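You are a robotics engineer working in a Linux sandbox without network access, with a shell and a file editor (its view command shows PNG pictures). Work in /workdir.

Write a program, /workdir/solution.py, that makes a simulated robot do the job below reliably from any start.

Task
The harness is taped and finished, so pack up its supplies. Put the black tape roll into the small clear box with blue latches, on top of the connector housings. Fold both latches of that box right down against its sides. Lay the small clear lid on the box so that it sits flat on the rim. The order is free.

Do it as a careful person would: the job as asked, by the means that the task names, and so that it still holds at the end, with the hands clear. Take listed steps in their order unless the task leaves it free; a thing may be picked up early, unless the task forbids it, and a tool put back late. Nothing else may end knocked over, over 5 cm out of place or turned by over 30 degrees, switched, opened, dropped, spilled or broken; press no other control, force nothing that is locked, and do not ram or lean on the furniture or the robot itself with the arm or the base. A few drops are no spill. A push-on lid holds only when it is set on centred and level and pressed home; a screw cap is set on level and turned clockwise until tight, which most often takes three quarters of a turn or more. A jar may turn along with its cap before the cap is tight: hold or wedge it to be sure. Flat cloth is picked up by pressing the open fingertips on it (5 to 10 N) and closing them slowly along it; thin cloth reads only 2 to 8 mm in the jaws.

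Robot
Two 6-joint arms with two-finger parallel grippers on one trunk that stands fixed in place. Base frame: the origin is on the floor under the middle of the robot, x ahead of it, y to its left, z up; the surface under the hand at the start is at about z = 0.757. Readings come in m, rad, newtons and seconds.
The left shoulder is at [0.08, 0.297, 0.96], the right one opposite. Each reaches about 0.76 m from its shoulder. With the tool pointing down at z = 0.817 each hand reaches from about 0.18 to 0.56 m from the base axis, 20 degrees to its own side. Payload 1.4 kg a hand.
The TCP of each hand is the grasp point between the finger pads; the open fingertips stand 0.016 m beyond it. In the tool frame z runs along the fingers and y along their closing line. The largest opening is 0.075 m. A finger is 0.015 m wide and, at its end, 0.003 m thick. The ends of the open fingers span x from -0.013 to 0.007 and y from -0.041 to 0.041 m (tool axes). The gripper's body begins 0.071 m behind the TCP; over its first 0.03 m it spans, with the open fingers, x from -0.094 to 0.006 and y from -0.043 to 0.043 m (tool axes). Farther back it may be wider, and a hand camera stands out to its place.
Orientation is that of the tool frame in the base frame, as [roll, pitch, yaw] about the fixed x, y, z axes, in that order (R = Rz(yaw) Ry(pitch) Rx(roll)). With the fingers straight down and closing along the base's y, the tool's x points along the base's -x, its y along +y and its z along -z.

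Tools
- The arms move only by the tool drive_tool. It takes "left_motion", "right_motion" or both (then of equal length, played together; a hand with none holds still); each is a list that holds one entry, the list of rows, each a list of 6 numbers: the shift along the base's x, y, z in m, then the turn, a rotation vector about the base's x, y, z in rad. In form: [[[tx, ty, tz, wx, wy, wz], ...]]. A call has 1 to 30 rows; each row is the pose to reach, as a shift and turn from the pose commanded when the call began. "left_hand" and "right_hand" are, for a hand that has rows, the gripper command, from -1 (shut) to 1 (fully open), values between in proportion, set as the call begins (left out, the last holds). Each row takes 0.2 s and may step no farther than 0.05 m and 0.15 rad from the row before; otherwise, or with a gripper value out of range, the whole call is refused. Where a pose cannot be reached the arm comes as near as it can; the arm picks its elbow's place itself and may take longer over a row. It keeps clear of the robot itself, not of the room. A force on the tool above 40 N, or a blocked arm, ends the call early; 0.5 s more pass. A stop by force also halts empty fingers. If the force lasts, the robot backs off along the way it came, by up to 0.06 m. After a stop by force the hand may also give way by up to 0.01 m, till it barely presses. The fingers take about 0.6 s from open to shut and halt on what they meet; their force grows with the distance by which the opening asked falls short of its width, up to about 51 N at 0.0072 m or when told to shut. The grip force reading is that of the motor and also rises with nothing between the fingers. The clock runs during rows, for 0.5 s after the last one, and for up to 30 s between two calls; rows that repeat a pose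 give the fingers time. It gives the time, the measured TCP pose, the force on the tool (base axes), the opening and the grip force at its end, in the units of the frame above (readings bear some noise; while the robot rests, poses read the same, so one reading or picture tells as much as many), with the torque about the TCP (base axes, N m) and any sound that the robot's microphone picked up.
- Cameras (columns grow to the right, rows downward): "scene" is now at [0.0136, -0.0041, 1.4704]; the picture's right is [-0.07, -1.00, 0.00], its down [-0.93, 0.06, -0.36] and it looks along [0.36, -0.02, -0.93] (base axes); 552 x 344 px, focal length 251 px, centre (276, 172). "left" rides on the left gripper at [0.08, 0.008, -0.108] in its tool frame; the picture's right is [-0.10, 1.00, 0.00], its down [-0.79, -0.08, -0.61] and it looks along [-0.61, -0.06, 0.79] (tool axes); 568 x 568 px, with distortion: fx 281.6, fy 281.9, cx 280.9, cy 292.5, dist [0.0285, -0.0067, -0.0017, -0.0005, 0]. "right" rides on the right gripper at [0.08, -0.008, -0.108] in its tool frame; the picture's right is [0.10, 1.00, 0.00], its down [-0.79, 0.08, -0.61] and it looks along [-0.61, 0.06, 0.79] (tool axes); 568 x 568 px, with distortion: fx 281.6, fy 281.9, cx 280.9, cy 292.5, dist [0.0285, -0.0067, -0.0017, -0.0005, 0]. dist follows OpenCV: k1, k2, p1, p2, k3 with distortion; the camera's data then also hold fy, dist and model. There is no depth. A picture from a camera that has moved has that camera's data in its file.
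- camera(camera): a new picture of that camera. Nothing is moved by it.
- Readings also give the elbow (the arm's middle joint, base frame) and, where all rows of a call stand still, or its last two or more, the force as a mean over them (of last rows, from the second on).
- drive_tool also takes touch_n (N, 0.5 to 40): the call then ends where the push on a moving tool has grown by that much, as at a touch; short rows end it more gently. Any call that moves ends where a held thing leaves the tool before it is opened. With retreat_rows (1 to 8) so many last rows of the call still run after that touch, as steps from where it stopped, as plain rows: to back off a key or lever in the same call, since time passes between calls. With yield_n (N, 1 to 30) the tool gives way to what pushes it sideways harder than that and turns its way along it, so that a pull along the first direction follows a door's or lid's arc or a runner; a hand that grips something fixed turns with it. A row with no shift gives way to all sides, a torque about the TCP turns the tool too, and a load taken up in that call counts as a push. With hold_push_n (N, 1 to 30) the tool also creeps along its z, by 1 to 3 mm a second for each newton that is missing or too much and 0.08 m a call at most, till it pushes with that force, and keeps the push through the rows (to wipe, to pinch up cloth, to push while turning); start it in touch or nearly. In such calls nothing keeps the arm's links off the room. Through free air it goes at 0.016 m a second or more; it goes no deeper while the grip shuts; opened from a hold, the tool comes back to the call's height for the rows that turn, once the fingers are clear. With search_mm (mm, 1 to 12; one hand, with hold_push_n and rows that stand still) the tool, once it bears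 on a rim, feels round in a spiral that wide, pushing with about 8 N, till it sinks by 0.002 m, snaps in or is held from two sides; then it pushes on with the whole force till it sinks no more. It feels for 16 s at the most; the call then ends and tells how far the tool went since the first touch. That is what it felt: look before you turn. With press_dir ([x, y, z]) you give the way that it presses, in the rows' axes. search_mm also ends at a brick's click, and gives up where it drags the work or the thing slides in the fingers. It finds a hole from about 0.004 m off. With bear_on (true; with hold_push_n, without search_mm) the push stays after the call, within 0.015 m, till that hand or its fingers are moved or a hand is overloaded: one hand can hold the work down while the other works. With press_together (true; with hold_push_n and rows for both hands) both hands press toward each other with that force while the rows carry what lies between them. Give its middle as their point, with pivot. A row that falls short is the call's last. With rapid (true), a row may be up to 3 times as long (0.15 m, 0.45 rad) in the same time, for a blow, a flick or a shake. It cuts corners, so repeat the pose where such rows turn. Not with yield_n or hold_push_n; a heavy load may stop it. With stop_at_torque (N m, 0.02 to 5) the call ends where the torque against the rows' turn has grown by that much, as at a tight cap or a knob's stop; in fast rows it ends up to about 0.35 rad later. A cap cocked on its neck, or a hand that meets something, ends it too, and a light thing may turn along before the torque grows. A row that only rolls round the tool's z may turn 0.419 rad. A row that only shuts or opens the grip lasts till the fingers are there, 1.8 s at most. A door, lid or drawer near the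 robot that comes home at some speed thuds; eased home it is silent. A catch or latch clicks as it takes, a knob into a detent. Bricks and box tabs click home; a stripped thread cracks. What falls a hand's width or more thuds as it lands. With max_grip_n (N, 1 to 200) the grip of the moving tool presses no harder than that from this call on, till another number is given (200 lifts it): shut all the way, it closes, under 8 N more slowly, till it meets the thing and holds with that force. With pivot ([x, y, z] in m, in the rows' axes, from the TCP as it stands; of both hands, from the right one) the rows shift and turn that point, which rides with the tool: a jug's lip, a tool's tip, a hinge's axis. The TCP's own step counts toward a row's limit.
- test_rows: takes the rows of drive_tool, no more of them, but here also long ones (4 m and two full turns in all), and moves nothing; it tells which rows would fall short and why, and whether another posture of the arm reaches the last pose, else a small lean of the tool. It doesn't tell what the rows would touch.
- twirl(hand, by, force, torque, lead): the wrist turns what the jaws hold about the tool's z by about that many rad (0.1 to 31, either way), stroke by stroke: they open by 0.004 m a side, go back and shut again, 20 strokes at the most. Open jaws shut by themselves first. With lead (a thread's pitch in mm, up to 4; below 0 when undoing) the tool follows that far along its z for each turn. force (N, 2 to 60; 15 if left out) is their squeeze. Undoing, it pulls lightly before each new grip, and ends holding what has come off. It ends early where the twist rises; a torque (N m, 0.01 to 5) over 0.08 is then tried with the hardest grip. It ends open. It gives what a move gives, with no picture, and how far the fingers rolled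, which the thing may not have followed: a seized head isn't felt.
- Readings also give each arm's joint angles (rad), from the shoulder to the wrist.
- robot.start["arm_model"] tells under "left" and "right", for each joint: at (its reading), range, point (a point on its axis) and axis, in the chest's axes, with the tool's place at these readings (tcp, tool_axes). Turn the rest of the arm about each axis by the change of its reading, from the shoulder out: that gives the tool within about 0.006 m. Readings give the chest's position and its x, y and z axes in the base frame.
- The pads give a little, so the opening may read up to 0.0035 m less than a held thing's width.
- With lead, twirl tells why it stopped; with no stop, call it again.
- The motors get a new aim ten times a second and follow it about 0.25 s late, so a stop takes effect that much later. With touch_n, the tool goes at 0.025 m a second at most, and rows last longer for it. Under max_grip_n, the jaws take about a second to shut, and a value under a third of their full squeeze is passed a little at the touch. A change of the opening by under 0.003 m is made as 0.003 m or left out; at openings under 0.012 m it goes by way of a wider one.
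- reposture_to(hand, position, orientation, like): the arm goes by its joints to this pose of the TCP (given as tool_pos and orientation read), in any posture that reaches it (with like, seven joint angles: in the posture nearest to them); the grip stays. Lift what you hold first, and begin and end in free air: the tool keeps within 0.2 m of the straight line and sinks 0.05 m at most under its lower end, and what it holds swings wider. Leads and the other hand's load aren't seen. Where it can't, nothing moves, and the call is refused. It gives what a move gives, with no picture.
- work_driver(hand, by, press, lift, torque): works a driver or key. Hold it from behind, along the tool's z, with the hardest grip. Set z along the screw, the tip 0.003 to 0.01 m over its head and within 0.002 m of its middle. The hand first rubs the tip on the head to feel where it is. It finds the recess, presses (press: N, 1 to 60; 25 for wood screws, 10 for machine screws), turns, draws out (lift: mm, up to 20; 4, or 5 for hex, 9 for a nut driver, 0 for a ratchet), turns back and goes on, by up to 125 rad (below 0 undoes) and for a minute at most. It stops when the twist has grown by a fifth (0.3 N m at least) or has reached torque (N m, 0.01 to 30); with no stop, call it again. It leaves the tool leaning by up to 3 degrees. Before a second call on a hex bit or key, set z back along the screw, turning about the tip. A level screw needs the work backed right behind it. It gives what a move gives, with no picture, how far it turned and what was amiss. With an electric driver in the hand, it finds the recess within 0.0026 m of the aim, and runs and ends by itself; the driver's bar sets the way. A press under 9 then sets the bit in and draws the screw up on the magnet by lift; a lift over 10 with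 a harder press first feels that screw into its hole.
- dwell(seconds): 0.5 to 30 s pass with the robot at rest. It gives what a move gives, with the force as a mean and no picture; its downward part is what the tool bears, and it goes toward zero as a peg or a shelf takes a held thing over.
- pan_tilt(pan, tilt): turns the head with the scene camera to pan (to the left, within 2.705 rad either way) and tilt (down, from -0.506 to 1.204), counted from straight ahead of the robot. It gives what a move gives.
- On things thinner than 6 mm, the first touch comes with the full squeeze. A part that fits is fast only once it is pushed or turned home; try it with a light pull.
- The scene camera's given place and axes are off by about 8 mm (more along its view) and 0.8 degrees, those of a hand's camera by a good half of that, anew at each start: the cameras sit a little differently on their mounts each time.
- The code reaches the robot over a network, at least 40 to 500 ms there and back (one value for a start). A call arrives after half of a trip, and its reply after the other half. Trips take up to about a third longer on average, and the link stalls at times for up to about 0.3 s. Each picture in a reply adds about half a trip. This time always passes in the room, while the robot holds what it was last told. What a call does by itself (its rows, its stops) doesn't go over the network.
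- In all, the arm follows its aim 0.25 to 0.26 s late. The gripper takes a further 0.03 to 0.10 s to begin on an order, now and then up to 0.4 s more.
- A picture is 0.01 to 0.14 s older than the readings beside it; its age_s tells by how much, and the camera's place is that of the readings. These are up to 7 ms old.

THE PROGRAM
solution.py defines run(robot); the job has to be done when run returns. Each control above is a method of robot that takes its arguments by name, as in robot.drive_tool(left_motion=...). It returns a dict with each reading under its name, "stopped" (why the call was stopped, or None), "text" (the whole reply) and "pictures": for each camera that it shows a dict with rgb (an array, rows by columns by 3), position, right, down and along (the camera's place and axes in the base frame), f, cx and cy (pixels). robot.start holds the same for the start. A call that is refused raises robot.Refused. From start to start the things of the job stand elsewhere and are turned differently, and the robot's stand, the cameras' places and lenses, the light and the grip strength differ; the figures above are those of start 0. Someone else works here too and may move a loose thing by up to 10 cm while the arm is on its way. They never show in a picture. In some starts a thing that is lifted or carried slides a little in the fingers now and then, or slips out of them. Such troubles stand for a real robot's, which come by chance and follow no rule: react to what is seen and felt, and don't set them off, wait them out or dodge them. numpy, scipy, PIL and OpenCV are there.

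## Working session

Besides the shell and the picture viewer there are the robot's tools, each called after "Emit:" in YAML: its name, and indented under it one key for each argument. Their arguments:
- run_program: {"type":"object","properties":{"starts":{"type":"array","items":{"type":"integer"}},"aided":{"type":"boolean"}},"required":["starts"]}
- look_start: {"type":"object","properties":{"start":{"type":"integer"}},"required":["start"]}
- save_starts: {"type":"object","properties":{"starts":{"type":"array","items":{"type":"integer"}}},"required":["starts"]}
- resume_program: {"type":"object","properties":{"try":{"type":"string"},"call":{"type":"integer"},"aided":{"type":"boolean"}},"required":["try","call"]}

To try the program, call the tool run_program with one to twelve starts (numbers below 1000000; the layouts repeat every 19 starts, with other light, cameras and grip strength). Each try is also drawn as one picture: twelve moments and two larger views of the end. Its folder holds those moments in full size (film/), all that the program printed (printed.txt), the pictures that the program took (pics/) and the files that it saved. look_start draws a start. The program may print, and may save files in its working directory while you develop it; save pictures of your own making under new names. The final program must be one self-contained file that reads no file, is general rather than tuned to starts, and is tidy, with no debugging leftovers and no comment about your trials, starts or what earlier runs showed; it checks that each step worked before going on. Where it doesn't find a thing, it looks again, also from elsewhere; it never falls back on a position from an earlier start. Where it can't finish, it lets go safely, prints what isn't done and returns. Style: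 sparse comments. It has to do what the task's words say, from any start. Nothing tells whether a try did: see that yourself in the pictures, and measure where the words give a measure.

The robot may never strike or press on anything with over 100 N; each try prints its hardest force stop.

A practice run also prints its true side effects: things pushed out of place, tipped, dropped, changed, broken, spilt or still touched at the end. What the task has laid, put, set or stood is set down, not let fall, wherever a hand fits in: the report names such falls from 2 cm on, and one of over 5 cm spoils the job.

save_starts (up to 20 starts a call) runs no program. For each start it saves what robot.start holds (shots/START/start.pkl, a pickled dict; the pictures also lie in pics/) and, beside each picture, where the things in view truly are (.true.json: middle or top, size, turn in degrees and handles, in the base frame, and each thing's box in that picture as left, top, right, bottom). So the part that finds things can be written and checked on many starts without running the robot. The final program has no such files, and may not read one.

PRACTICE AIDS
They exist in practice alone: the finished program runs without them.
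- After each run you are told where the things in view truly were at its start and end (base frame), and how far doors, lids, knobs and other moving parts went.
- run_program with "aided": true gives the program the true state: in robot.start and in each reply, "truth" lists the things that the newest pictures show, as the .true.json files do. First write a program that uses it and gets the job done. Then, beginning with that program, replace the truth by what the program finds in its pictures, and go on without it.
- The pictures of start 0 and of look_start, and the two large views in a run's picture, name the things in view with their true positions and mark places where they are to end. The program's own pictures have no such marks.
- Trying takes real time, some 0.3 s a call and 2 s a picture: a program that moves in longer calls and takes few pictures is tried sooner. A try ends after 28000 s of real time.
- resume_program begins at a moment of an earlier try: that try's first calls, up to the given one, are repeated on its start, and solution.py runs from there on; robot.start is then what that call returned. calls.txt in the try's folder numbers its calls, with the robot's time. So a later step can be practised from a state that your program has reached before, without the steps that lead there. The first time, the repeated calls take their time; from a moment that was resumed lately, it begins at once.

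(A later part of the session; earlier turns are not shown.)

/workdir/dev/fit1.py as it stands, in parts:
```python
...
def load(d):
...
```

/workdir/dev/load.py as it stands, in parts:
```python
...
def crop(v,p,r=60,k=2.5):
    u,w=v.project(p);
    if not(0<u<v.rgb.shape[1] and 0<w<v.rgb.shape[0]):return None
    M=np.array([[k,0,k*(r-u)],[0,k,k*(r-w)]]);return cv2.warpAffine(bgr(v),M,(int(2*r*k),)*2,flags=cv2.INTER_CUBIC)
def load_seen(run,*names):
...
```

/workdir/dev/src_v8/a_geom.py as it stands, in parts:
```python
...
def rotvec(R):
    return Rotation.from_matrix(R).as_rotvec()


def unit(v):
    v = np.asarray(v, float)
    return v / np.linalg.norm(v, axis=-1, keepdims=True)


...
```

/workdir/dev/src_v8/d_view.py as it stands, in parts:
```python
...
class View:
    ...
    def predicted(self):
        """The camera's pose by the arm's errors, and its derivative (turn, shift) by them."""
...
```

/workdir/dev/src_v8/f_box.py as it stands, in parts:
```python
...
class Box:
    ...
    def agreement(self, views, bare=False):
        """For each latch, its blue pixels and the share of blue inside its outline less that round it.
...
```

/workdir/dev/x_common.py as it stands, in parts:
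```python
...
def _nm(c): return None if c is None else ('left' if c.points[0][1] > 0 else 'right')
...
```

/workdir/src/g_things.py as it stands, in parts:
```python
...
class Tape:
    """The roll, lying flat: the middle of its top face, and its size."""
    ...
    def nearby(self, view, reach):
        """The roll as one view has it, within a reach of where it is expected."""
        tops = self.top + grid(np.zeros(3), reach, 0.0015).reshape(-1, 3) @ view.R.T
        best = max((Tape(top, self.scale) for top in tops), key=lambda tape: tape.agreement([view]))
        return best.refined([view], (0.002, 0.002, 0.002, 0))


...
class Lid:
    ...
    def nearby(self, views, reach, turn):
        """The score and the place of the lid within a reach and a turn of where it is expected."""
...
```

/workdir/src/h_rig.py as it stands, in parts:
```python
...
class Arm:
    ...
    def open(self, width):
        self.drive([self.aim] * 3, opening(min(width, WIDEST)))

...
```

```bash
cd /workdir && grep -v SNAP runs/062_start217/log.txt | cut -c1-210 | head -36; grep -v SNAP runs/062_start226/log.txt | cut -c1-210 | head -14; grep -v SNAP runs/062_start221/log.txt | cut -c1-210 | tail -32
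```

```text
obs0 27 err 0 0 -0.5 folds -2 -3 true 0 0 agree [0.93 0.91] box 567 39 159
  tape [-2.  2.  9.] 0.24 lid [ 1.  3. -9.] 0.2 0.37 0.68 | true tape -34 271 z 9 yaw -37 tilt 0  lid 113 234 z 10 yaw -32 tilt 0
chk err 3 3 -0.4 folds -2 -4 true 0 0 agree [0.94 0.78] box 567 39 159
took r w 2.5; held r w 2.6; chk err 1 2 0.0 folds -0 -4 true 0 0 agree [0.84 0.79] box 569 40 159
pinched l w 8.6; tilted l w 8.5; chk err 0 2 0.4 folds 70 -4 true 70 0 agree [0.86 0.68] box 569 41 159
chk err 0 -0 -0.5 folds 69 -5 true 70 0 agree [0.96 0.78] box 569 41 159
2 a 63 o 15; 2 a 64 o 15; 5 a 62 o 16; 7 a 65 o 18; 10 a 66 o 19; 12 a 99 o 25; 12 a 128 o 23; 12 a 137 o 19; 12 a 136 o 18; 15 a 139 o 18; eased 62 1.1; chk err -1 0 0.1 folds 146 -5 true 142 0 agree [0.97 0.7
eased 71 2.2; chk err -8 -7 -1.1 folds 145 -4 true 142 0 agree [0.71 0.73] box 569 41 158
bite     r tip 2 -13 folds [165.   0.] w 18.4 F [3. 1. 3.] | box [0.561, 0.044] 156.0 tilt 1
flat     r tip -2 -11 folds [180.   0.] w 12.0 F [3. 2. 0.] | box [0.564, 0.044] 157.0 tilt 1
chk err -8 -7 0.2 folds 179 -6 true 180 0 agree [0.67 0.8 ] box 565 44 157
chk err -2 -1 -0.5 folds 178 -7 true 180 0 agree [0.89 0.85] box 565 44 157
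took r w 2.5; chk err -4 2 0.7 folds 178 -7 true 180 0 agree [0.89 0.82] box 562 36 125
chk err 2 1 1.4 folds 178 -7 true 180 0 agree [0.95 0.99] box 562 36 125
took l w 2.6; held l w 2.6; chk err -0 -3 0.3 folds 176 -3 true 180 0 agree [0.9  0.73] box 560 35 127
pinched r w 8.3; tilted r w 8.4; chk err 1 -4 -0.4 folds 176 55 true 180 50 agree [0.93 0.8 ] box 560 34 128
chk err 1 -2 -2.2 folds 176 53 true 180 50 agree [0.91 0.84] box 560 34 128
2 a 72 o 22; 2 a 117 o 21; 2 a 180 o 13; chk err -2 -6 -0.8 folds 177 148 true 180 50 agree [0.79 0.11] box 560 34 128
Setback: the box is not as it was expected.
eased 81 1.4; obs1 8 err -1 1 -0.6 folds 179 52 true 180 50 agree [0.97 0.93] box 559 34 128
  tape [-2.  1.  9.] 0.25 lid [-1.  2. -9.] -0.4 0.41 0.64 | true tape -170 205 z 9 yaw -6 tilt 0  lid -25 249 z 10 yaw -1 tilt 0
chk err -0 1 0.0 folds 180 52 true 180 50 agree [0.95 0.93] box 559 34 128
took l w 2.5; held l w 2.5; chk err -2 -4 -1.0 folds 179 52 true 180 50 agree [0.91 0.84] box 559 35 128
2 a 58 o 21; 2 a 104 o 21; 2 a 153 o 18; chk err -1 -1 -0.2 folds 179 153 true 180 50 agree [0.95 0.22] box 559 35 128
Setback: the box is not as it was expected.
eased 62 1.4; obs2 8 err -2 1 -0.1 folds 177 57 true 180 50 agree [0.96 0.93] box 560 35 128
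  tape [-1.  1.  8.] 0.26 lid [-1.  1. -9.] 0.2 0.39 0.71 | true tape -170 206 z 9 yaw -6 tilt 0  lid -25 251 z 10 yaw -1 tilt 0
chk err -2 1 0.4 folds 179 57 true 180 50 agree [0.96 0.96] box 560 35 128
took l w 2.5; held l w 2.5; chk err -3 -1 -0.7 folds 179 57 true 180 50 agree [0.97 0.78] box 560 36 128
2 a 48 o 15; 2 a 52 o 15; 5 a 53 o 16; 7 a 54 o 16; 10 a 61 o 17; 12 a 104 o 26; 12 a 154 o 19; eased 85 1.0; chk err -1 -4 -0.0 folds 177 136 true 180 134 agree [0.94 0.92] box 560 35 128
eased 62 1.3; chk err -3 -2 -0.5 folds 176 137 true 180 134 agree [0.94 0.86] box 561 36 128
bite     r tip 3 -15 folds [180. 160.] w 16.6 F [-6. -4.  0.] | box [0.566, 0.03] 129.0 tilt 0
flat     r tip -3 -12 folds [180. 180.] w 11.4 F [-8. -3. -0.] | box [0.563, 0.035] 128.0 tilt 0
chk err -2 -2 -1.2 folds 177 180 true 180 180 agree [0.9  0.82] box 563 35 128
obs3 8 err -1 -0 -0.8 folds 176 178 true 180 180 agree [0.87 0.97] box 563 35 128
  tape [-2.  2.  9.] 0.24 lid [-1.  2. -9.] -0.4 0.42 0.67 | true tape -168 209 z 9 yaw -6 tilt 0  lid -23 253 z 10 yaw -1 tilt 0
obs0 27 err 0 0 1.0 folds -3 0 true 0 0 agree [0.84 0.9 ] box 477 28 -144
  tape [4. 0. 9.] 0.28 lid [  3.  -0. -10.] 0.2 0.51 0.82 | true tape 243 245 z 10 yaw 6 tilt 0  lid 240 95 z 10 yaw -73 tilt 0
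chk err 2 -1 0.5 folds -3 1 true 0 0 agree [0.9  0.95] box 477 28 -144
took r w 2.6; held r w 2.6; chk err -1 3 -0.2 folds -1 2 true 0 0 agree [0.76 0.74] box 477 28 -144
pinched l w 8.3; tilted l w 8.6; chk err 7 2 -0.0 folds 65 1 true 66 0 agree [0.75 0.82] box 478 29 -145
chk err 6 -0 1.3 folds 66 2 true 66 0 agree [0.92 0.74] box 478 29 -145
2 a 73 o 23; 2 a 110 o 21; 2 a 180 o 14; chk err 3 -12 0.1 folds 145 2 true 66 0 agree [0.36 0.78] box 478 29 -145
Setback: the box is not as it was expected.
eased 44 1.4; obs1 8 err -0 -1 0.8 folds 64 -2 true 66 0 agree [0.92 0.94] box 477 29 -145
  tape [3. 0. 9.] 0.31 lid [  3.  -1. -10.] 0.8 0.56 0.87 | true tape 240 250 z 10 yaw 7 tilt 0  lid 239 100 z 10 yaw -72 tilt 0
chk err 2 -2 0.1 folds 64 0 true 66 0 agree [0.91 0.94] box 477 29 -145
took r w 2.6; held r w 2.6; chk err 3 1 1.7 folds 65 1 true 66 0 agree [0.92 0.74] box 477 30 -145
2 a 52 o 19; 2 a 56 o 19; 5 a 59 o 20; 7 a 68 o 23; 7 a 70 o 22; 10 a 180 o 36; chk err 4 3 0.6 folds 125 1 true 102 0 agree [0.75 0.71] box 477 30 -145
eased 46 1.2; chk err 1 -1 0.3 folds 125 1 true 102 0 agree [0.89 0.95] box 477 30 -145
obs2 8 err -1 0 0.8 folds 177 180 true 180 180 agree [0.9  0.92] box 525 44 -59
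  tape None lid [ 1. -0. -9.] 0.6 0.60 0.91 | true tape 203 18 z 10 yaw 17 tilt 0  lid 96 -286 z 10 yaw 75 tilt 0
Setback: the tape was not found.
obs3 12 err 0 0 0.3 folds 177 183 true 180 180 agree [0.94 0.97] box 525 44 -59
  tape [-3.  2.  6.] 0.10 lid [-0.  1. -9.] 1.2 0.46 0.55 | true tape 203 18 z 10 yaw 17 tilt 0  lid 96 -286 z 10 yaw 75 tilt 0
tape (array([-3.,  2.,  6.]), -0.006) (array([1., 1., 7.]), 0.227) tape 203 18 z 10 yaw 17 tilt 0
grasped  r tipz 9.6 tape 203 12 z 10 yaw 6 tilt 0 w 15.7 F [-2. -1.  1.] | box [0.525, 0.044] -59.0 tilt 0
chk err 2 2 0.7 folds 178 182 true 180 180 agree [0.95 0.91] box 525 44 -59
lowered  r tipz 26.6 tape 4 -3 z 24 yaw 51 tilt 1 w 15.7 F [ 0.  1. -2.] | box [0.525, 0.044] -59.0 tilt 0
obs4 8 err -2 1 0.6 folds 178 179 true 180 180 agree [0.87 0.9 ] box 525 44 -59
  tape [-1.  1. 10.] 0.22 lid [ 0. -1. -9.] 0.6 0.52 0.88 | true tape 3 -4 z 23 yaw 51 tilt 0  lid 96 -286 z 10 yaw 75 tilt 0
lid 0.0 (array([-33.,  33.,  -9.]), 1.8) (array([-39.,  33.,  -9.]), -0.4)
Setback: the lid is not where it was seen.
obs5 8 err -1 1 0.5 folds 177 181 true 180 180 agree [0.89 0.95] box 525 44 -59
  tape [-1.  1. 11.] 0.16 lid [ 1.  2. -9.] 0.2 0.50 0.86 | true tape 3 -4 z 23 yaw 51 tilt 0  lid 145 -271 z 10 yaw 76 tilt 0
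lid 1.17 (array([ 0., -2., -9.]), 2.3) (array([ 1.,  2., -9.]), 0.2)
grasped  r tipz 13.8  lid 145 -271 z 10 yaw 76 tilt 0 w 5.3 F [-1. -0.  0.] | box [0.525, 0.044] -59.0 tilt 0
tape (array([-1., -1., 10.]), 0.002) (array([-1.,  1., 11.]), 0.001) tape 3 -4 z 23 yaw 51 tilt 0
obs6 5 err -0 1 0.9 folds 177 175 true 180 180 agree [0.92 0.8 ] box 525 44 -59
  tape [ 0.  1. 10.] 0.07 lid [-145. -254.  -77.] 76.2 -0.01 -0.10 | true tape 3 -4 z 23 yaw 51 tilt 0  lid 1 -14 z 78 yaw 0 tilt 3
over     r tipz 73.8  lid 1 -12 z 67 yaw 0 tilt 1 w 5.3 F [-10.  -6.  -0.] | box [0.525, 0.044] -59.0 tilt 0
home     r tipz 70.9  lid 1 -11 z 65 yaw 0 tilt 0 w 5.3 F [-9. -6.  1.] | box [0.525, 0.044] -59.0 tilt 0
obs7 8 err -1 0 0.5 folds 178 178 true 180 180 agree [0.88 0.87] box 525 44 -59
  tape [-1.  1. 11.] 0.05 lid [-1. -0. -8.] 1.6 0.44 0.63 | true tape 3 -4 z 23 yaw 51 tilt 0  lid -1 -9 z 65 yaw 0 tilt 0
obs8 8 err -0 1 0.6 folds 179 180 true 180 180 agree [0.91 0.92] box 525 44 -59
  tape [-0.  1. 10.] 0.07 lid [-1.  1. -9.] 0.6 0.43 0.68 | true tape 3 -4 z 23 yaw 51 tilt 0  lid -1 -9 z 65 yaw 0 tilt 0
lid 1.18 (array([-2., -1., -9.]), 4.1) (array([-1.,  1., -9.]), 0.6)
grasped  l tipz 63.9  lid -5 -10 z 65 yaw 0 tilt 0 w 5.3 F [-2.  1. -0.] | box [0.525, 0.044] -59.0 tilt 0
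over     l tipz 67.6  lid -1 -0 z 68 yaw 1 tilt 0 w 5.3 F [ 6. -3. -0.] | box [0.525, 0.044] -59.0 tilt 0
home     l tipz 62.6  lid -1 1 z 65 yaw 0 tilt 0 w 5.3 F [ 2. -1.  2.] | box [0.525, 0.044] -59.0 tilt 0
obs9 8 err -0 1 0.5 folds 181 181 true 180 180 agree [0.86 0.91] box 525 44 -59
  tape [ 0.  2. 11.] 0.06 lid [ 1.  1. -9.] 0.5 0.43 0.58 | true tape 3 -4 z 23 yaw 51 tilt 0  lid -1 -1 z 65 yaw 0 tilt 0
```

```bash
cd /workdir && sed -n '1,/^class Lid/p' src/g_things.py; cat dev/t66.py
```

```text
# ---------------------------------------------------------------- finding the tape, the lid and what is in the way

TAPE_RADIUS, TAPE_HEIGHT, CORE_RADIUS = 0.03, 0.0185, 0.018
LID_HALF, LID_HEIGHT, LID_RIB = np.array([0.0605, 0.078]), 0.02, 0.005
TESTER_HEIGHT = 0.085


def climb(score, start, steps):
    """The arguments near start at which a score is highest."""
    simplex = np.r_[[np.zeros(len(steps))], np.eye(len(steps))]
    best = optimize.minimize(lambda x: -score(start + x * steps), simplex[0], method="Nelder-Mead",
                             options=dict(initial_simplex=simplex, xatol=0.03, fatol=1e-4, maxfev=80 * len(steps)))
    return start + best.x * steps


def tan(view):
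    c = relative(view)
    return np.clip((c[..., 0] - c[..., 2]) + 0.3 * (c[..., 1] - 0.4), -0.1, 0.5)


def darkness(view):
    return np.clip(0.9 - relative(view).max(2), 0, 0.4)


def brightness(view):
    return relative(view).mean(2)


class Tape:
    """The roll, lying flat: the middle of its top face, and its size."""

    def __init__(self, top, scale=1.0):
        self.top, self.scale = top, scale

    def obstacle(self):
        def distance(points):
            return np.maximum(np.linalg.norm((points - self.top)[..., :2], axis=-1) - TAPE_RADIUS * self.scale,
                              points[..., 2] - self.top[2])

        return distance

    def balls(self):
        middles = [self.top - 0.009 * Z + 0.021 * self.scale * level(k * np.pi / 5) for k in range(10)]
        return np.c_[middles, np.full(10, 0.014)]

    def agreement(self, views):
        """How clearly the card core stands out from the tape round it."""
        ring = np.array([level(angle) for angle in np.linspace(0, 2 * np.pi, 48, endpoint=False)])
        radii = self.scale * CORE_RADIUS + np.array([-0.0006, 0.0006, -0.0035, 0.0035])
        total = weight = 0
        for view in views:
            on_core, beside = np.vsplit(view.sample(tan, self.top + radii[:, None, None] * ring), 2)
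            excess, near = on_core - beside, np.linalg.norm(self.top - view.t) ** -2
            total, weight = total + near * np.nansum(excess, 1), weight + near * np.isfinite(excess).sum(1)
        return np.mean(total / (weight + 0.1 * np.mean(weight) + 1e-9))

    def greyness(self, views):
        """How light the black of the roll looks. Under the lid it is about twice as light."""
        ring = self.top + 0.024 * self.scale * np.array([[level(k * np.pi / 12) for k in range(24)]])
        values = np.array([view.sample(brightness, ring) for view in views])
        return np.percentile(np.r_[0.3, values[np.isfinite(values)]], 25)

    def refined(self, views, steps=(0.002, 0.002, 0.002, 0.03)):
        x = climb(lambda x: Tape(x[:3], x[3]).agreement(views), np.r_[self.top, self.scale], np.array(steps))
        return Tape(x[:3], x[3])

    def nearby(self, view, reach):
        """The roll as one view has it, within a reach of where it is expected."""
        tops = self.top + grid(np.zeros(3), reach, 0.0015).reshape(-1, 3) @ view.R.T
        best = max((Tape(top, self.scale) for top in tops), key=lambda tape: tape.agreement([view]))
        return best.refined([view], (0.002, 0.002, 0.002, 0))


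def spot_tape(views, middle, reach):
    """Rough place of the roll with its top at the height of middle, or None."""
    points = grid(middle, reach, 0.002)
    card, dark = blend(views, tan, points)[0], blend(views, darkness, points)[0]

    def roll(x, y):
        r = np.hypot(x, y)[35:-35, 35:-35]
        wound = (r > 0.023) & (r < 0.029)
        yield card, versus(np.abs(r - CORE_RADIUS) < 0.0025, wound)
        yield dark, 0.5 * wound / wound.sum()

    score, offset, _ = best_match(roll, 0.002, [0])
    return Tape(middle + offset) if score > 0.08 else None


def find_tape(views, table, box, expected):
    """The roll where it is expected, in the box or on the table; or None."""
    if expected and (tape := expected.refined(views, (0.002, 0.002, 0.001, 0))).agreement(views) > 0.05:
        return tape
    places = (box.centre + (HOUSINGS + TAPE_HEIGHT) * Z, 0.07), (np.r_[0.53, -0.1, table + TAPE_HEIGHT], 0.4)
    found = [tape.refined(views) for place in places if (tape := spot_tape(views, *place))]
    return max((tape for tape in found if tape.agreement(views) > 0.06), default=None,
               key=lambda tape: tape.agreement(views))


def tint(view):
    """The faint green of clear plastic over the table, about 1; NaN where something else is behind it."""
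    c = np.log(relative(view) + 0.05)
    red, green, blue = np.moveaxis(cv2.blur(c, (5, 5)), 2, 0)
    plain = (np.abs(red - green) < 0.06) & (np.abs((red + green) / 2 - blue - 0.05) < 0.13) & (green > -0.6)
    return np.where(plain, c @ [-23, 44, -23], np.nan)


class Lid:
exec(open('/workdir/dev/load.py').read())
run,n=sys.argv[1],int(sys.argv[2]);ims=[]
for label,v,T,O,D in load_seen(run,'obs%d'%n):
    if label=='obs' or len(sys.argv)>3 and label not in sys.argv[3:]: continue
    p,R=v.chain.carry(v.q,v.slack,*v.tool_pose)[:2]
    print(label,v.q*100,'room %.2f'%v.chain.room(v.q),'tip',tip_of((p,R))*1e3,'z',R[:,2]*100,'y',R[:,1]*100, 'gaps',[round(1e3*block_gap(hand_balls(p,R,v.width),[b])) for b in O['box'].blocks()])
    ims.append(cv2.resize(bgr(v),(400,400)))
print(v.chain.low*100,v.chain.high*100)
cv2.imwrite('/workdir/dev/a.png',np.hstack(ims[-4:]))
```

```bash
cd /workdir && export OMP_NUM_THREADS=1 OPENBLAS_NUM_THREADS=1 && python3 dev/t66.py 062_start217 1 check | tail -3 | cut -c1-220; cp dev/a.png dev/a1.png; python3 dev/t66.py 062_start226 1 check | tail -3| cut -c1-220; cp dev/a.png dev/a2.png;  python3 dev/t66.py 062_start221 7 over home | cut -c1-220; python3 - <<'EOF'
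exec(open('/workdir/dev/load.py').read())
ims=[]
for label,v,T,O,D in load_seen('062_start221','obs2'):
    c=np.array(T['insulating tape']['centre'])+D['off']+0.009*Z
    im=crop(v,c,80,1.25)
    print(label,round(Tape(c,1.05).agreement([v]),3),round(Tape(c,1.05).nearby(v,0.006).agreement([v]),3),O.get('tape') and (O['tape'].scale,(O['tape'].top-c)*1e3),T['insulating tape'].get('size'))
    if im is not None: ims.append(im)
ims=(ims+[np.zeros((200,200,3),np.uint8)]*8)[:8]
cv2.imwrite('dev/a.png',np.vstack([cv2.imread('dev/a1.png'),cv2.imread('dev/a2.png'),np.hstack(ims)]))
EOF
sed -n 1,60p src/f_box.py
```

```text
check [ 23.4 115.   78.4  57.4  76.6   7. ] room 0.30 tip [602.1 -36.5 835.6] z [ 20.2  78.4 -58.7] y [-46.8  60.4  64.6] gaps [134, 73, 36, 81, 142, 13, 73]
check [ 20.9 115.2  81.9  56.5  80.5   8.2] room 0.34 tip [604.4 -52.8 819.7] z [ 22.2  75.1 -62.1] y [-41.9  64.9  63.5] gaps [148, 69, 38, 88, 155, 28, 68]
[-258.3 -153.6    3.5 -153.6    3.5 -205.9] [301.9 205.9 305.4 153.6 310.7 205.9]
check [ 15.9 119.6  63.7 110.   59.2 -48.3] room 0.16 tip [545.9  84.8 842. ] z [ -4.4 -81.5 -57.8] y [ 62.1  43.1 -65.4] gaps [36, 73, 138, 82, 14, 136, 73]
check [ 14.  123.6  60.  110.7  63.7 -47.3] room 0.13 tip [551.9  97.3 826.6] z [ -2.8 -78.7 -61.7] y [ 60.2  47.9 -63.9] gaps [39, 69, 149, 88, 27, 150, 67]
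[-258.3 -153.6    3.5 -153.6    3.5 -205.9] [301.9 205.9 305.4 153.6 310.7 205.9]
over [ 55.7 108.4  71.6  89.  155.7   0.7] room 0.23 tip [536.2  -6.3 824.8] z [ 28.6  17.9 -94.1] y [-52.6  85.    0.2] gaps [111, 67, 17, 70, 118, 22, 58]
home [ 55.7 106.3  77.5  84.1 155.7   0.7] room 0.29 tip [536.5  -5.6 821.9] z [ 29.7  18.6 -93.7] y [-52.6  85.1   0.2] gaps [110, 66, 14, 68, 117, 19, 55]
[-258.3 -153.6    3.5 -153.6    3.5 -205.9] [301.9 205.9 305.4 153.6 310.7 205.9]
tape -0.005 0.019 (np.float64(1.0860019231268554), array([ -2.2, -10.2,  -5.7])) [0.065, 0.065, 0.02]
obs -0.017 0.258 (np.float64(1.0860019231268554), array([ -2.2, -10.2,  -5.7])) [0.065, 0.065, 0.02]
obs -0.024 0.275 (np.float64(1.0860019231268554), array([ -2.2, -10.2,  -5.7])) [0.065, 0.065, 0.02]
obs -0.003 0.093 (np.float64(1.0860019231268554), array([ -2.2, -10.2,  -5.7])) [0.065, 0.065, 0.02]
obs 0.03 0.407 (np.float64(1.0860019231268554), array([ -2.2, -10.2,  -5.7])) [0.065, 0.065, 0.02]
obs 0.004 0.025 (np.float64(1.0860019231268554), array([ -2.2, -10.2,  -5.7])) [0.065, 0.065, 0.02]
obs 0.111 0.243 (np.float64(1.0860019231268554), array([ -2.2, -10.2,  -5.7])) [0.065, 0.065, 0.02]
obs -0.008 0.277 (np.float64(1.0860019231268554), array([ -2.2, -10.2,  -5.7])) [0.065, 0.065, 0.02]
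obs 0.0 0.0 (np.float64(1.0860019231268554), array([ -2.2, -10.2,  -5.7])) [0.065, 0.065, 0.02]


# ---------------------------------------------------------------- finding the box

BOX_HALF = np.array([0.0575, 0.075])  # across the latches and along them, at the rim
BOX_HEIGHT, BOX_WALL, BOX_DRAFT, HOUSINGS = 0.055, 0.0025, 0.085, 0.014
HINGE_OUT, HINGE_UP, LATCH_HALF = 0.064, 0.049, 0.0418
LATCH_SECTION = np.array([[3, -1.5], [-1.5, -1.5], [-8, 24], [-7.5, 25.5], [1.6, 24.5]]) / 1000  # upright: out, up
BLUE = (0.045, 0.14)


def table_colour(view):
    if "white" not in view.cache:
        free = view.free()
        uv = np.round(view.project(grid(WORK_AREA, 0.3, 0.008))).reshape(-1, 2).astype(int)
        u, v = uv[((uv >= 0) & (uv < free.shape[::-1])).all(1)].T
        colours = view.rgb[v, u][free[v, u]].astype(float)
        colours = colours[(colours[:, 1] < 1.25 * colours[:, [0, 2]].min(1)) & (colours[:, 2] < 1.7 * colours[:, 0])]
        colours = colours if len(colours) > 20 else np.full((1, 3), 140.0)
        view.cache["white"] = np.median(colours[colours.sum(1) >= np.percentile(colours.sum(1), 40)], axis=0)
    return view.cache["white"]


def relative(view):
    return view.rgb / table_colour(view)


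def blueness(view):
    c = cv2.GaussianBlur(relative(view), (0, 0), 0.7)
    return np.clip((c[..., 2] - c[..., :2].max(-1)) / np.maximum(c[..., 2] + 0.1, 0.7), 0, 0.4)


def level_crossings(image, value):
    """Sub-pixel points at which an image passes a value, and the directions in which it falls there."""
    slope = np.nan_to_num(np.dstack(np.gradient(cv2.blur(image, (3, 3)))[::-1]))
    found = []
    for a, b, step in ((image[:-1], image[1:], [0, 1]), (image[:, :-1], image[:, 1:], [1, 0])):
        rows, cols = np.nonzero((a - value) * (b - value) < 0)
        share = (value - a[rows, cols]) / (b[rows, cols] - a[rows, cols])
        found.append(np.c_[np.c_[cols, rows] + share[:, None] * step, -unit(slope[rows, cols] + 1e-9)])
    return np.hsplit(np.concatenate(found)[::2], 2)


def outside_hull(view, corners, xy, outward):
    """Distance in pixels from edge points to that part of a convex body's outline which faces as they do."""
    local = (corners - view.t) @ view.R
    flat = local[:, :2] / np.maximum(local[:, 2:], 0.02)
    hull = flat[cv2.convexHull(flat.astype(np.float32), returnPoints=False).ravel()]
    edges = np.roll(hull, -1, 0) - hull
    normals = unit(np.c_[edges[:, 1], -edges[:, 0]])
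    beyond = (xy @ normals.T - (hull * normals).sum(1)) * view.f[0]
    return (beyond - 30 * (outward @ normals.T < 0)).max(1)


def best_match(pattern, step, turns):
    """Score, offset from the middle and turn at which every image of pattern(x, y) fits its kernel best."""
    flat = grid(np.zeros(3), 0.11, step)
    best = (-np.inf,)
    for turn in turns:
        local = flat @ rot(turn * Z)
```

View /workdir/dev/a.png

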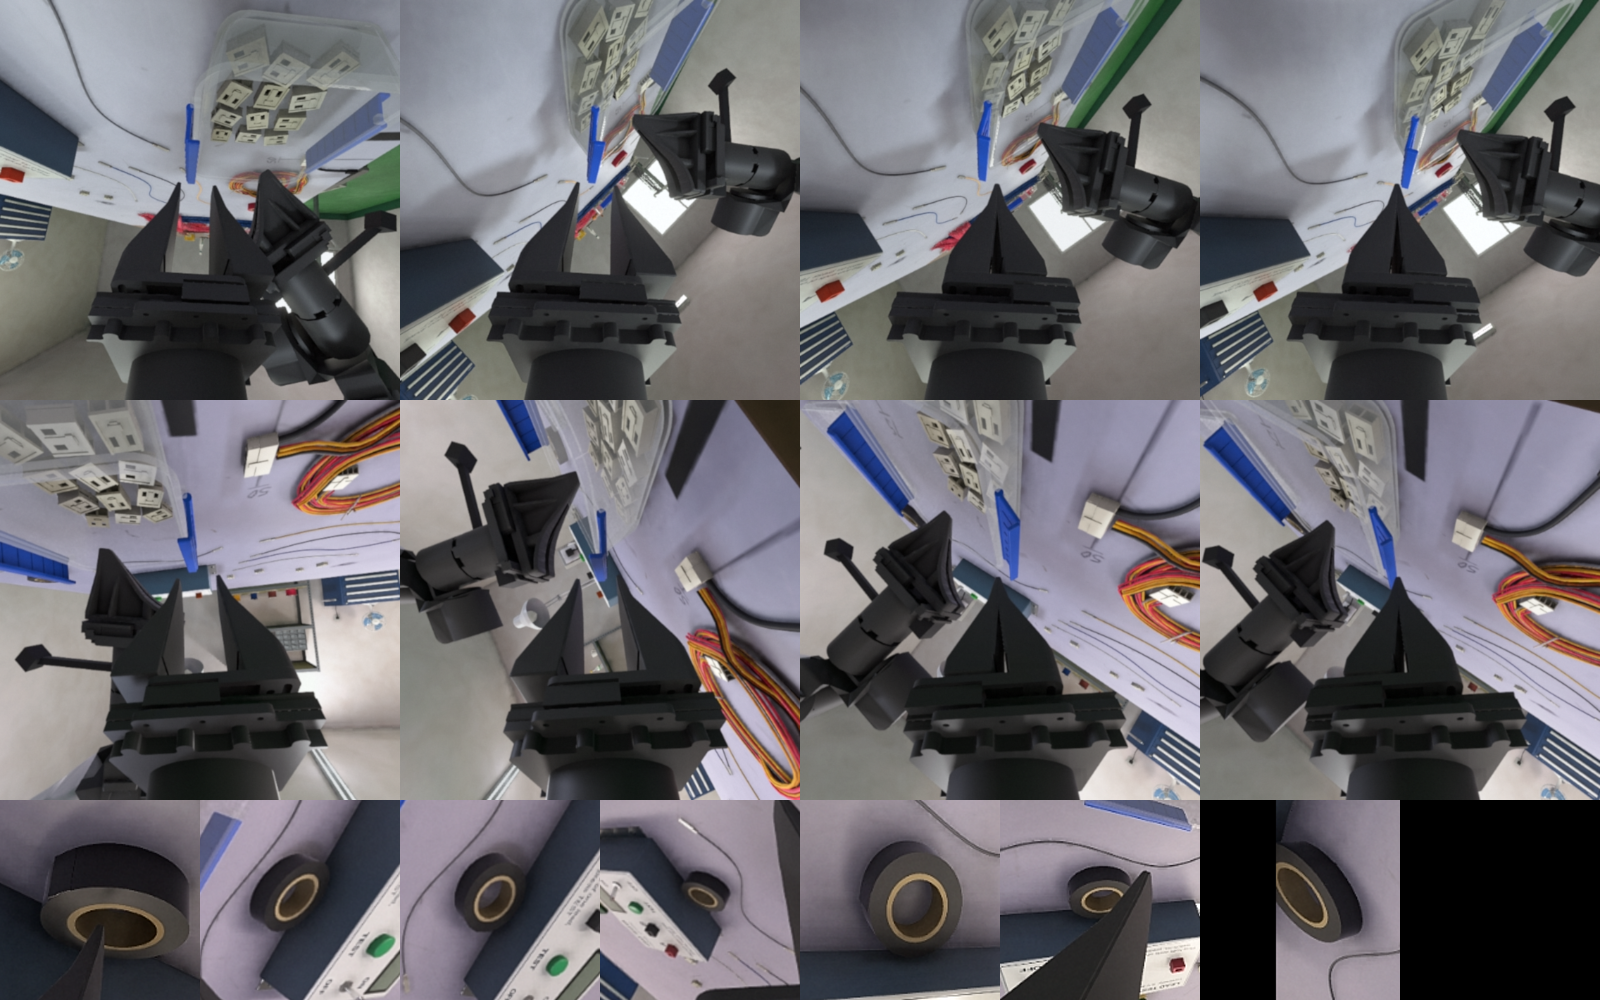

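```bash
cd /workdir && export OMP_NUM_THREADS=1 OPENBLAS_NUM_THREADS=1 && cat > dev/t83.py <<'EOF'
exec(open('/workdir/dev/load.py').read())
def wide(t,v):
    best=[]
    for dz in (-0.012,-0.006,0,0.006,0.012):
        best.append(Tape(t.top+dz*unit(t.top-v.t),t.scale).nearby(v,0.0165))
    return max(best,key=lambda t:t.agreement([v]))
for run in sys.argv[1:]:
  for n in (2,3,6,7):
    for label,v,T,O,D in load_seen(run,'obs%d'%n):
        t=T['insulating tape'];c=np.array(t['centre'])+D['off']+t['size'][2]/2*Z
        if label=='obs' and n!=2: continue
        w=wide(Tape(c,t['size'][0]/0.06),v)
        print(run[9:],n,label,_nm(v.chain)[0],v.q*100,v.slack,(w.top-c)*1e3,round(w.agreement([v]),2),'d %.0f'%(1e3*np.linalg.norm(c-v.t)))
  print([ (a[0]*1e3).round(1) for a in D['arms']][1])
EOF
python3 dev/t83.py 062_start221 054_start202; cat src/e_calib.py | sed -n 95,238p
```

```text
221 2 tape r [ 38.  112.4  83.1  59.2 174.4  34.4] [ 1.  1. -1. -1.  1.  1.] [11.7  7.1  6.1] 0.28 d 151
221 2 obs l [  58.6   44.9  160.9   70.5  146.1 -145.6] [ 1.  1. -1. -1. -1. -1.] [-2.2  3.5 -2.6] 0.25 d 392
221 2 obs l [  62.5   80.6   77.1  107.3  140.7 -113.1] [ 1.  1. -1.  1. -1.  1.] [-5.6  3.6 -0.7] 0.27 d 370
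221 2 obs l [103.   53.9 148.9  53.1 166.  140.8] [ 1. -1.  1. -1.  1.  1.] [-2.7  0.6 -5. ] 0.1 d 486
221 2 obs l [ 37.4  87.4  78.9 131.8 156.9 151.8] [-1.  1. -1.  1. -1.  1.] [ 0.4 -0.5 -5. ] 0.41 d 334
221 2 obs r [ 17.5  83.4  87.6  83.4 142.2  90.9] [ 1.  1. -1. -1. -1.  1.] [8.2 5.2 7.2] 0.31 d 268
221 2 obs r [ 67.4  66.7 104.9  84.8 170.3 120.3] [ 1. -1.  1.  1.  1.  1.] [-3.3  6.2  4.9] 0.25 d 410
221 2 obs r [  67.5  -12.7  226.2   58.3  162.5 -102.3] [ 1. -1.  1. -1. -1. -1.] [-1.1 -2.7 -1.8] 0.27 d 413
221 2 obs r [  76.1   96.    72.3  105.8  147.3 -147.1] [ 1.  1. -1.  1. -1. -1.] [17.8  8.9  4.2] 0.0 d 264
221 6 lid r [ 35.3  12.4 242.3  52.7 190.2 163.9] [ 1.  1.  1. -1.  1.  1.] [-28.6  -4.5  -9.8] 0.0 d 316
221 6 grasped r [ 36.3  20.9 246.4  38.9 190.4 164.2] [ 1. -1. -1.  1.  1.  1.] [-28.7  -4.7 -11. ] 0.0 d 309
221 6 tape r [ 55.5 108.   66.7  94.4 156.2   1.4] [ 1.  1. -1.  1. -1. -1.] [12.7  5.  10.3] 0.08 d 188
221 7 over r [ 55.7 108.4  71.6  89.  155.7   0.7] [ 1.  1. -1. -1.  1.  1.] [10.9  4.8  9.5] 0.08 d 178
221 7 home r [ 55.7 106.3  77.5  84.1 155.7   0.7] [ 1. -1.  1. -1.  1.  1.] [10.   4.4  8.8] 0.08 d 175
[ 3.2  6.8  5.9 82.9 13.8 -3.5  0.   0.1  1.   5.3  1.4  8.2 -2.   0.3 -1.  -0.6 -0.9  0.5  1.1 -1.9  8.4 -2.8 -1.5  7.2  7.6  1.4  1.3]
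202 2 tape r [ 37.9 114.3  80.8  58.5 174.2  34.6] [ 1.  1. -1. -1.  1.  1.] [11.4  5.3  4.9] 0.26 d 156
202 2 obs l [  58.6   43.8  162.7   69.6  146.6 -146.3] [ 1.  1. -1. -1. -1. -1.] [-2.7  5.  -1. ] 0.25 d 398
202 2 obs l [  62.7   80.1   78.7  105.9  141.4 -113.3] [ 1.  1. -1.  1. -1.  1.] [-5.4  3.9 -0.4] 0.26 d 374
202 2 obs l [102.8  54.5 148.5  52.9 165.5 140. ] [ 1. -1.  1. -1.  1.  1.] [-8.8  0.3 -2.4] 0.09 d 491
202 2 obs l [ 37.4  84.8  84.5 129.2 156.2 150.4] [-1.  1. -1.  1. -1.  1.] [-3.   1.6 -0. ] 0.39 d 341
202 2 obs r [ 17.8  85.9  81.2  86.  141.5  92. ] [ 1.  1. -1. -1. -1.  1.] [7.8 4.2 7.6] 0.31 d 280
202 2 obs r [ 68.2  68.1 102.8  85.5 170.5 121.5] [ 1. -1.  1. -1.  1.  1.] [-4.4  2.4  2.3] 0.25 d 422
202 2 obs r [  67.   -13.4  227.1   57.8  162.1 -102.6] [-1. -1.  1. -1. -1. -1.] [-0.4 -1.7 -0.8] 0.28 d 422
202 2 obs r [  76.1   94.4   76.4  102.8  147.3 -146.4] [ 1.  1. -1.  1. -1. -1.] [17.9  8.8  4.7] 0.0 d 264
202 3 tape r [ 36.8  91.1 130.9  11.3 166.7  14.5] [ 1.  1. -1. -1.  1.  1.] [ 4.4  0.2 -3.6] 0.24 d 157
202 3 grasped r [ 36.8  99.7 128.6   4.7 166.9  14.7] [ 1.  1.  1. -1.  1.  1.] [11.6  0.5 -4.6] 0.12 d 140
202 3 check r [ 61.1  73.1 145.   25.3 116.9 -49.7] [ 1. -1.  1.  1. -1. -1.] [ 16.1  -7.7 -13.8] 0.17 d 143
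202 3 lowered r [ 61.3  83.1 151.5   7.7 117.3 -49.2] [ 1. -1. -1. -1.  1. -1.] [ 1.3  2.9 -0.7] 0.06 d 142
202 6 over r [ 56.  106.6  75.4  86.2 156.6   4.2] [-1.  1. -1.  1.  1. -1.] [9.3 3.8 8.1] 0.07 d 186
202 6 home r [ 56.  105.2  79.8  82.4 156.4   4.2] [-1. -1.  1. -1. -1. -1.] [8.6 3.6 6. ] 0.07 d 183
[  1.6   2.3  -5.1  97.1  17.1 -12.    0.    1.   -0.2   9.   -2.5   6.9  -0.9   0.1   0.8   0.6  -1.    0.5  -5.3  -6.1 -10.3   3.9  -2.5  -1.8   7.4   1.7   0.2]
def plane_tracks(views, middle, reach, step, search):
    """Sightings of the marks on a level surface, found by matching patches of the pictures laid flat on it."""
    points, half = grid(middle, reach, step), 11
    flats, total, weight = [], 0, 1e-9
    for view in views:
        flat = view.sample(log_grey, points)
        steep = (view.t[2] - middle[2]) / np.linalg.norm(points - view.t, axis=-1)
        seen = (np.isfinite(flat) & (steep > 0.45)).astype(np.float32)
        flat = np.nan_to_num(flat) * seen
        flat -= cv2.GaussianBlur(flat, (0, 0), 8) / np.maximum(cv2.GaussianBlur(seen, (0, 0), 8), 1e-3)
        flats.append((flat * seen, seen))
        total, weight = total + flat * seen * steep ** 3, weight + seen * steep ** 3
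    common = cv2.GaussianBlur((total / weight).astype(np.float32), (0, 0), 0.7)
    often = cv2.erode((sum(seen for _, seen in flats) >= 4).astype(np.uint8), np.ones((2 * (half + search) + 3,) * 2),
                      borderValue=0)
    corners = cv2.goodFeaturesToTrack(common, 250, 0.001, half, mask=often, blockSize=11)
    sightings = []
    for number, (j, i) in enumerate([] if corners is None else corners[:, 0].astype(int)):
        patch = common[i - half:i + half + 1, j - half:j + half + 1]
        window = np.s_[i - half - search:i + half + search + 1, j - half - search:j + half + search + 1]
        for cam, (flat, seen) in enumerate(flats):
            if not seen[window].all():
                continue
            scores = cv2.matchTemplate(flat[window], patch, cv2.TM_CCOEFF_NORMED)
            a, b = np.unravel_index(scores.argmax(), scores.shape)
            if scores[a, b] < 0.7 or min(a, b) == 0 or max(a, b) == 2 * search:
                continue
            slope = np.gradient(scores[a - 1:a + 2, b - 1:b + 2].astype(float), edge_order=2)
            curve = np.array([np.gradient(s, edge_order=2) for s in slope])[..., 1, 1]
            if np.linalg.eigvalsh(curve).max() < -0.008:
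                offset = np.array([a, b]) - search - np.linalg.solve(curve, np.array(slope)[:, 1, 1])
                local = (points[i, j] + np.r_[offset * step, 0] - views[cam].t) @ views[cam].R
                sightings.append([cam, number, *local[:2] / local[2]])
    sightings = np.array(sightings).reshape(-1, 4)
    cam, number = sightings[:, :2].T.astype(int)
    keep = np.bincount(number, minlength=1)[number] >= 4
    return cam[keep], np.unique(number[keep], return_inverse=True)[1], sightings[keep, 2:]


def joined(*tracks):
    first = np.cumsum([0] + [point.max(initial=-1) + 1 for _, point, _ in tracks])
    tracks = [(cam, point + n, xy) for (cam, point, xy), n in zip(tracks, first)]
    return [np.concatenate(part) for part in zip(*tracks)]


def summed(index, values, size):
    flat = sparse.csr_matrix((np.ones(len(index)), (index, np.arange(len(index)))), (size, len(index)))
    return (flat @ values.reshape(len(index), -1)).reshape((size,) + values.shape[1:])


def triangulate(R, t, cam, point, xy):
    rays = unit((R[cam] @ np.c_[xy, np.ones(len(xy))][..., None])[..., 0])
    across = np.eye(3) - rays[:, :, None] * rays[:, None]
    n = point.max() + 1
    ahead = summed(point, t[cam] + 0.8 * rays, n) / np.bincount(point)[:, None]
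    A = summed(point, across, n) + 2e-4 * np.eye(3)
    points = np.linalg.solve(A, summed(point, across @ t[cam][..., None], n) + 2e-4 * ahead[..., None])[..., 0]
    behind = np.unique(point[((points[point] - t[cam]) * rays).sum(1) < 0.08])
    points[behind] = ahead[behind]
    return points


def adjust(views, chains, tips, cam, point, xy):
    """Bundle adjustment of the arms' errors. Returns the well-seen points and the share of sightings that fit."""
    n, m, size = len(views), point.max() + 1, len(ERROR_MEAN)
    R, t = np.array([v.R for v in views]), np.array([v.t for v in views])
    points = triangulate(R, t, cam, point, xy)
    own = np.repeat([0.0015, 0.0007], 3) ** -2.0
    for i in range(45):
        offset = points[point] - t[cam]
        local = (offset[:, None] @ R[cam])[:, 0]
        depth = np.maximum(local[:, 2], 0.03)
        miss = (local[:, :2] / depth[:, None] - xy) * views[0].f
        length = np.linalg.norm(miss, axis=1)
        weight = (4 / (1 + (length / max(0.7, 30 * 0.8 ** i)) ** 2))[:, None, None]
        lens = np.zeros((len(miss), 2, 3))
        lens[:, 0, 0] = lens[:, 1, 1] = 1 / depth
        lens[:, :, 2] = -local[:, :2] / depth[:, None] ** 2
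        Jp = views[0].f[:, None] * lens @ R[cam].transpose(0, 2, 1)
        Jc = np.concatenate([Jp @ skew(offset), -Jp], axis=2)
        Wp, Wc = Jp.transpose(0, 2, 1) * weight, Jc.transpose(0, 2, 1) * weight
        reach = np.maximum(np.linalg.norm(points - t.mean(0), axis=1), 0.3)
        spread = np.linalg.inv(summed(point, Wp @ Jp, m) + np.eye(3) * (0.3 / reach ** 2)[:, None, None])
        pull = summed(point, Wp @ miss[..., None], m)

        def blocks(values):
            rows = (6 * cam)[:, None, None] + np.arange(6)[:, None] + np.zeros(3, int)
            cols = (3 * point)[:, None, None] + np.arange(3) + np.zeros((6, 1), int)
            return sparse.csr_matrix((values.ravel(), (rows.ravel(), cols.ravel())), (6 * n, 3 * m))

        coupling, reduced = blocks(Wc @ Jp), blocks(Wc @ Jp @ spread[point])
        H, g = np.zeros((6 * n + size * len(chains),) * 2), np.zeros(6 * n + size * len(chains))
        H[:6 * n, :6 * n] = sparse.block_diag(list(summed(cam, Wc @ Jc, n))).toarray()
        H[:6 * n, :6 * n] -= (reduced @ coupling.T).toarray()
        g[:6 * n] = summed(cam, Wc @ miss[..., None], n).ravel() - reduced @ pull.ravel()

        def constrain(index, J, residual, weights):
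            H[np.ix_(index, index)] += J.T * weights @ J
            g[index] += J.T * weights @ residual

        for k, chain in enumerate(chains):
            index = 6 * n + size * k + np.arange(size)
            constrain(index, np.eye(size), chain.error - ERROR_MEAN, ERROR_SPREAD ** -2.0)
            mine = [j for j, v in enumerate(views) if v.chain is chain]
            if tips[k]:
                residual, J = fingertip_misses(views[mine[0]], tips[k])
                constrain(index, J, residual, 0.5 ** -2)
            for j in mine:
                t0, R0, J = views[j].predicted()
                constrain(np.r_[6 * j:6 * j + 6, index], np.c_[np.eye(6), -J],
                          np.r_[rotvec(R[j] @ R0.T), t[j] - t0], own)
        step = -np.linalg.solve(H, g)
        shift = -(spread @ (pull + (coupling.T @ step[:6 * n]).reshape(m, 3, 1)))[..., 0]
        points += shift * np.minimum(1, 0.4 * reach / (np.linalg.norm(shift, axis=1) + 1e-9))[:, None]
        moves = step[:6 * n].reshape(n, 6)
        R, t = Rotation.from_rotvec(moves[:, :3]).as_matrix() @ R, t + moves[:, 3:]
        for chain, change in zip(chains, step[6 * n:].reshape(-1, size)):
            chain.error += change
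    for view, R_j, t_j in zip(views, R, t):
        view.R, view.t = R_j, t_j
    sure = (np.bincount(point, length < 1.2, m) >= 3) & (spread[:, 2, 2] < 0.003 ** 2)
    return points[sure], np.mean(length < 1.5)


def table_height(points):
    """Height of the lowest crowded layer among the surveyed points of the work area."""
    z = points[np.abs(points - WORK_AREA).max(1) < 0.3, 2]
    levels = WORK_AREA[2] + np.arange(-0.035, 0.035, 0.0005)
    crowd = np.exp(-0.5 * ((z - levels[:, None]) / 0.0015) ** 2).sum(1)
    peaks = (crowd > 0.25 * crowd.max()) & (crowd == ndimage.maximum_filter1d(crowd, 9))
    return levels[peaks.argmax()] - 0.001


def calibrate(views, chains):
    """Fit the arms' errors to the pictures. Returns the height of the table, or None if the fit is poor."""
    tips = [find_fingertips([view for view in views if view.chain is chain]) for chain in chains]
    tracks = link_tracks(views, [features(view) for view in views])
    if len(tracks[0]) < 100:
        return None
    points, share = adjust(views, chains, tips, *tracks)
    for _ in range(2):
        marks = plane_tracks(views, np.r_[WORK_AREA[:2], table_height(points) + 0.002], 0.36, 0.001, 6)
        points, share = adjust(views, chains, tips, *joined(tracks, marks))
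    return table_height(points) if share > 0.8 and len(points) > 60 else None
```

```bash
cd /workdir && export OMP_NUM_THREADS=1 OPENBLAS_NUM_THREADS=1 && sed -n 1,75p src/d_view.py; cat > dev/t84.py <<'EOF'
exec(open('/workdir/dev/load.py').read())
for run in sys.argv[1:]:
    for label,v,T,O,D in load_seen(run,'obs0'):
        if _nm(v.chain)[0]=='l': continue
        t0,R0,J=v.predicted()
        print(_nm(v.chain)[0],(v.q*100).round(),(rotvec(v.R@R0.T)*1e3).round(1),((v.t-t0)*1e3).round(1))
EOF
python3 dev/t84.py 062_start221
```

```text
# ---------------------------------------------------------------- pictures

class View:
    """One picture with its camera. A hand camera's pose is corrected by its arm's errors."""

    def __init__(self, picture, arms, arm=None, load=()):
        self.rgb = np.ascontiguousarray(picture["rgb"])
        self.f = np.array([picture["f"], picture.get("fy", picture["f"])], float)
        self.centre = np.array([picture["cx"], picture["cy"]], float) - 0.5
        self.dist = np.array(picture.get("dist", np.zeros(5)), float)
        self.read_t = np.array(picture["position"], float)
        self.read_R = square_up(np.c_[picture["right"], picture["down"], picture["along"]])
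        self.postures = [(a.chain, a.q, a.width) for a in arms]
        self.chain, self.load = arm and arm.chain, load
        if arm:
            self.q, self.slack, self.tool_pose, self.width = arm.q, arm.slack, arm.read, arm.width
        self.t, self.R = self.predicted()[:2]
        self.cache = {}

    def mounted(self):
        e = self.chain.error
        return self.read_t + self.tool_pose[1] @ e[MOUNT_SHIFT], self.read_R @ rot(e[MOUNT_TURN])

    def predicted(self):
        """The camera's pose by the arm's errors, and its derivative (turn, shift) by them."""
        if self.chain is None:
            return self.read_t, self.read_R, None
        t, R, points, axes = self.chain.carry(self.q, self.slack, *self.mounted())
        joint = np.r_[axes.T, np.cross(axes, t - points).T]
        J = np.zeros((6, len(ERROR_MEAN)))
        J[:, OFFSET], J[:, SAG], J[:, PLAY] = joint, joint * self.chain.gravity(self.q), joint * self.slack
        J[:3, MOUNT_TURN], J[3:, MOUNT_SHIFT], J[3:, FOOT_SHIFT] = R, self.tool_pose[1], np.eye(3)
        return t, R, J

    def pixels(self, local):
        """Pixels of points in the camera's frame; far outside the picture for what it cannot see."""
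        depth = np.maximum(local[..., 2], 1e-3)
        x, y = local[..., 0] / depth, local[..., 1] / depth
        r2 = np.minimum(x * x + y * y, 4.0)
        k1, k2, p1, p2, k3 = self.dist
        radial = 1 + r2 * (k1 + r2 * (k2 + r2 * k3))
        u = x * radial + 2 * p1 * x * y + p2 * (r2 + 2 * x * x)
        v = y * radial + 2 * p2 * x * y + p1 * (r2 + 2 * y * y)
        uv = np.stack([u, v], -1) * self.f + self.centre
        return np.where((r2 < 4.0)[..., None] & (local[..., 2:] > 0.01), uv, -1e4)

    def project(self, points):
        return self.pixels((np.asarray(points) - self.t) @ self.R)

    def project_tool(self, points):
        """Pixels of points given in the frame of the camera's own tool."""
        (p, R), (t, axes) = self.tool_pose, self.mounted()
        return self.pixels((p + points @ R.T - t) @ axes)

    def normalised(self, uv):
        K = np.array([[self.f[0], 0, self.centre[0]], [0, self.f[1], self.centre[1]], [0, 0, 1]])
        return cv2.undistortPoints(np.asarray(uv, float).reshape(-1, 1, 2), K, self.dist).reshape(-1, 2)

    def free(self, margin=4):
        """Mask of the pixels that the robot does not hide."""
        hidden = np.zeros(self.rgb.shape[:2], np.uint8)
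        if self.chain:
            for side in (-1, 1):
                sections = [[[x, side * (self.width / 2 + y), z] for x in (edge, 0.006) for y in (0, t)]
                            for z, edge, t in np.r_[FINGER, [[-0.07, -0.092, 0.024]]]]
                for pair in zip(sections, sections[1:]):
                    fill_hull(hidden, self.project_tool(np.concatenate(pair)))
            rail = itertools.product((-0.094, 0.007), (-0.042, 0.042), (-0.064, -0.11))
            fill_hull(hidden, self.project_tool(np.array(list(rail))))
            hidden[-60:] = 1
            for ball in self.load:
                fill_hull(hidden, self.project_tool(ball[:3] + ball[3] * BALL))
        for chain, q, width in self.postures:
r [  0.  21. 165.  92. 138.  22.] [ 0.4  0.6 -1.3] [-0.1 -0.4 -0.1]
r [ 65.  22. 189.  48. 178.  49.] [-0.4  0.7 -0.2] [ 0.3 -0.1 -0.5]
r [ 17. -39. 240.  53. 155.  86.] [ 2.   0.6 -0.8] [-0.2  0.7 -0.5]
r [ 33.  23. 167. 101. 166. 147.] [0.5 0.1 0.5] [0.  0.1 0. ]
r [ 90.  68. 116.  88. 185. 181.] [ 0.  -0.8  1.1] [-0.2 -0.4  0.3]
r [ 13.  85.  89. 132. 160. 159.] [ 0.4 -0.8  0.3] [0.5 0.3 0.3]
r [100. -12. 209.  82. 197. 167.] [-1.3 -0.5  0.8] [-0.5 -0.   0.1]
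r [ 86.  56. 125.  99. 174.   6.] [-0.8 -1.3  1.3] [-0.2 -0.2  0.2]
r [  18.   55.  148.   70.  166. -102.] [-0.3  1.   0.2] [-0.7 -0.1 -0.4]
r [  35.   18.  188.   57.  123. -156.] [-0.3 -0.6 -0.7] [ 0.5 -0.  -0.2]
r [  46.   -5.  188.  126.  156. -142.] [ 0.6 -0.2 -0.8] [0.1 0.3 0.3]
r [   4.  -72.  240.  100.  123. -118.] [ 0.8 -1.5 -0.8] [ 0.5 -0.5  0.6]
r [ -65.  -38.  218.  129.  100. -188.] [ 0.4  1.  -0.5] [-0.3  0.1 -0.5]
r [  52.   92.   78.  104.  141. -126.] [ 0.  0. -0.] [-0. -0. -0.]
r [ 78. -35. 248.  56. 184. -68.] [ 0.2 -0.3  0.4] [0.4 0.2 0.4]
```

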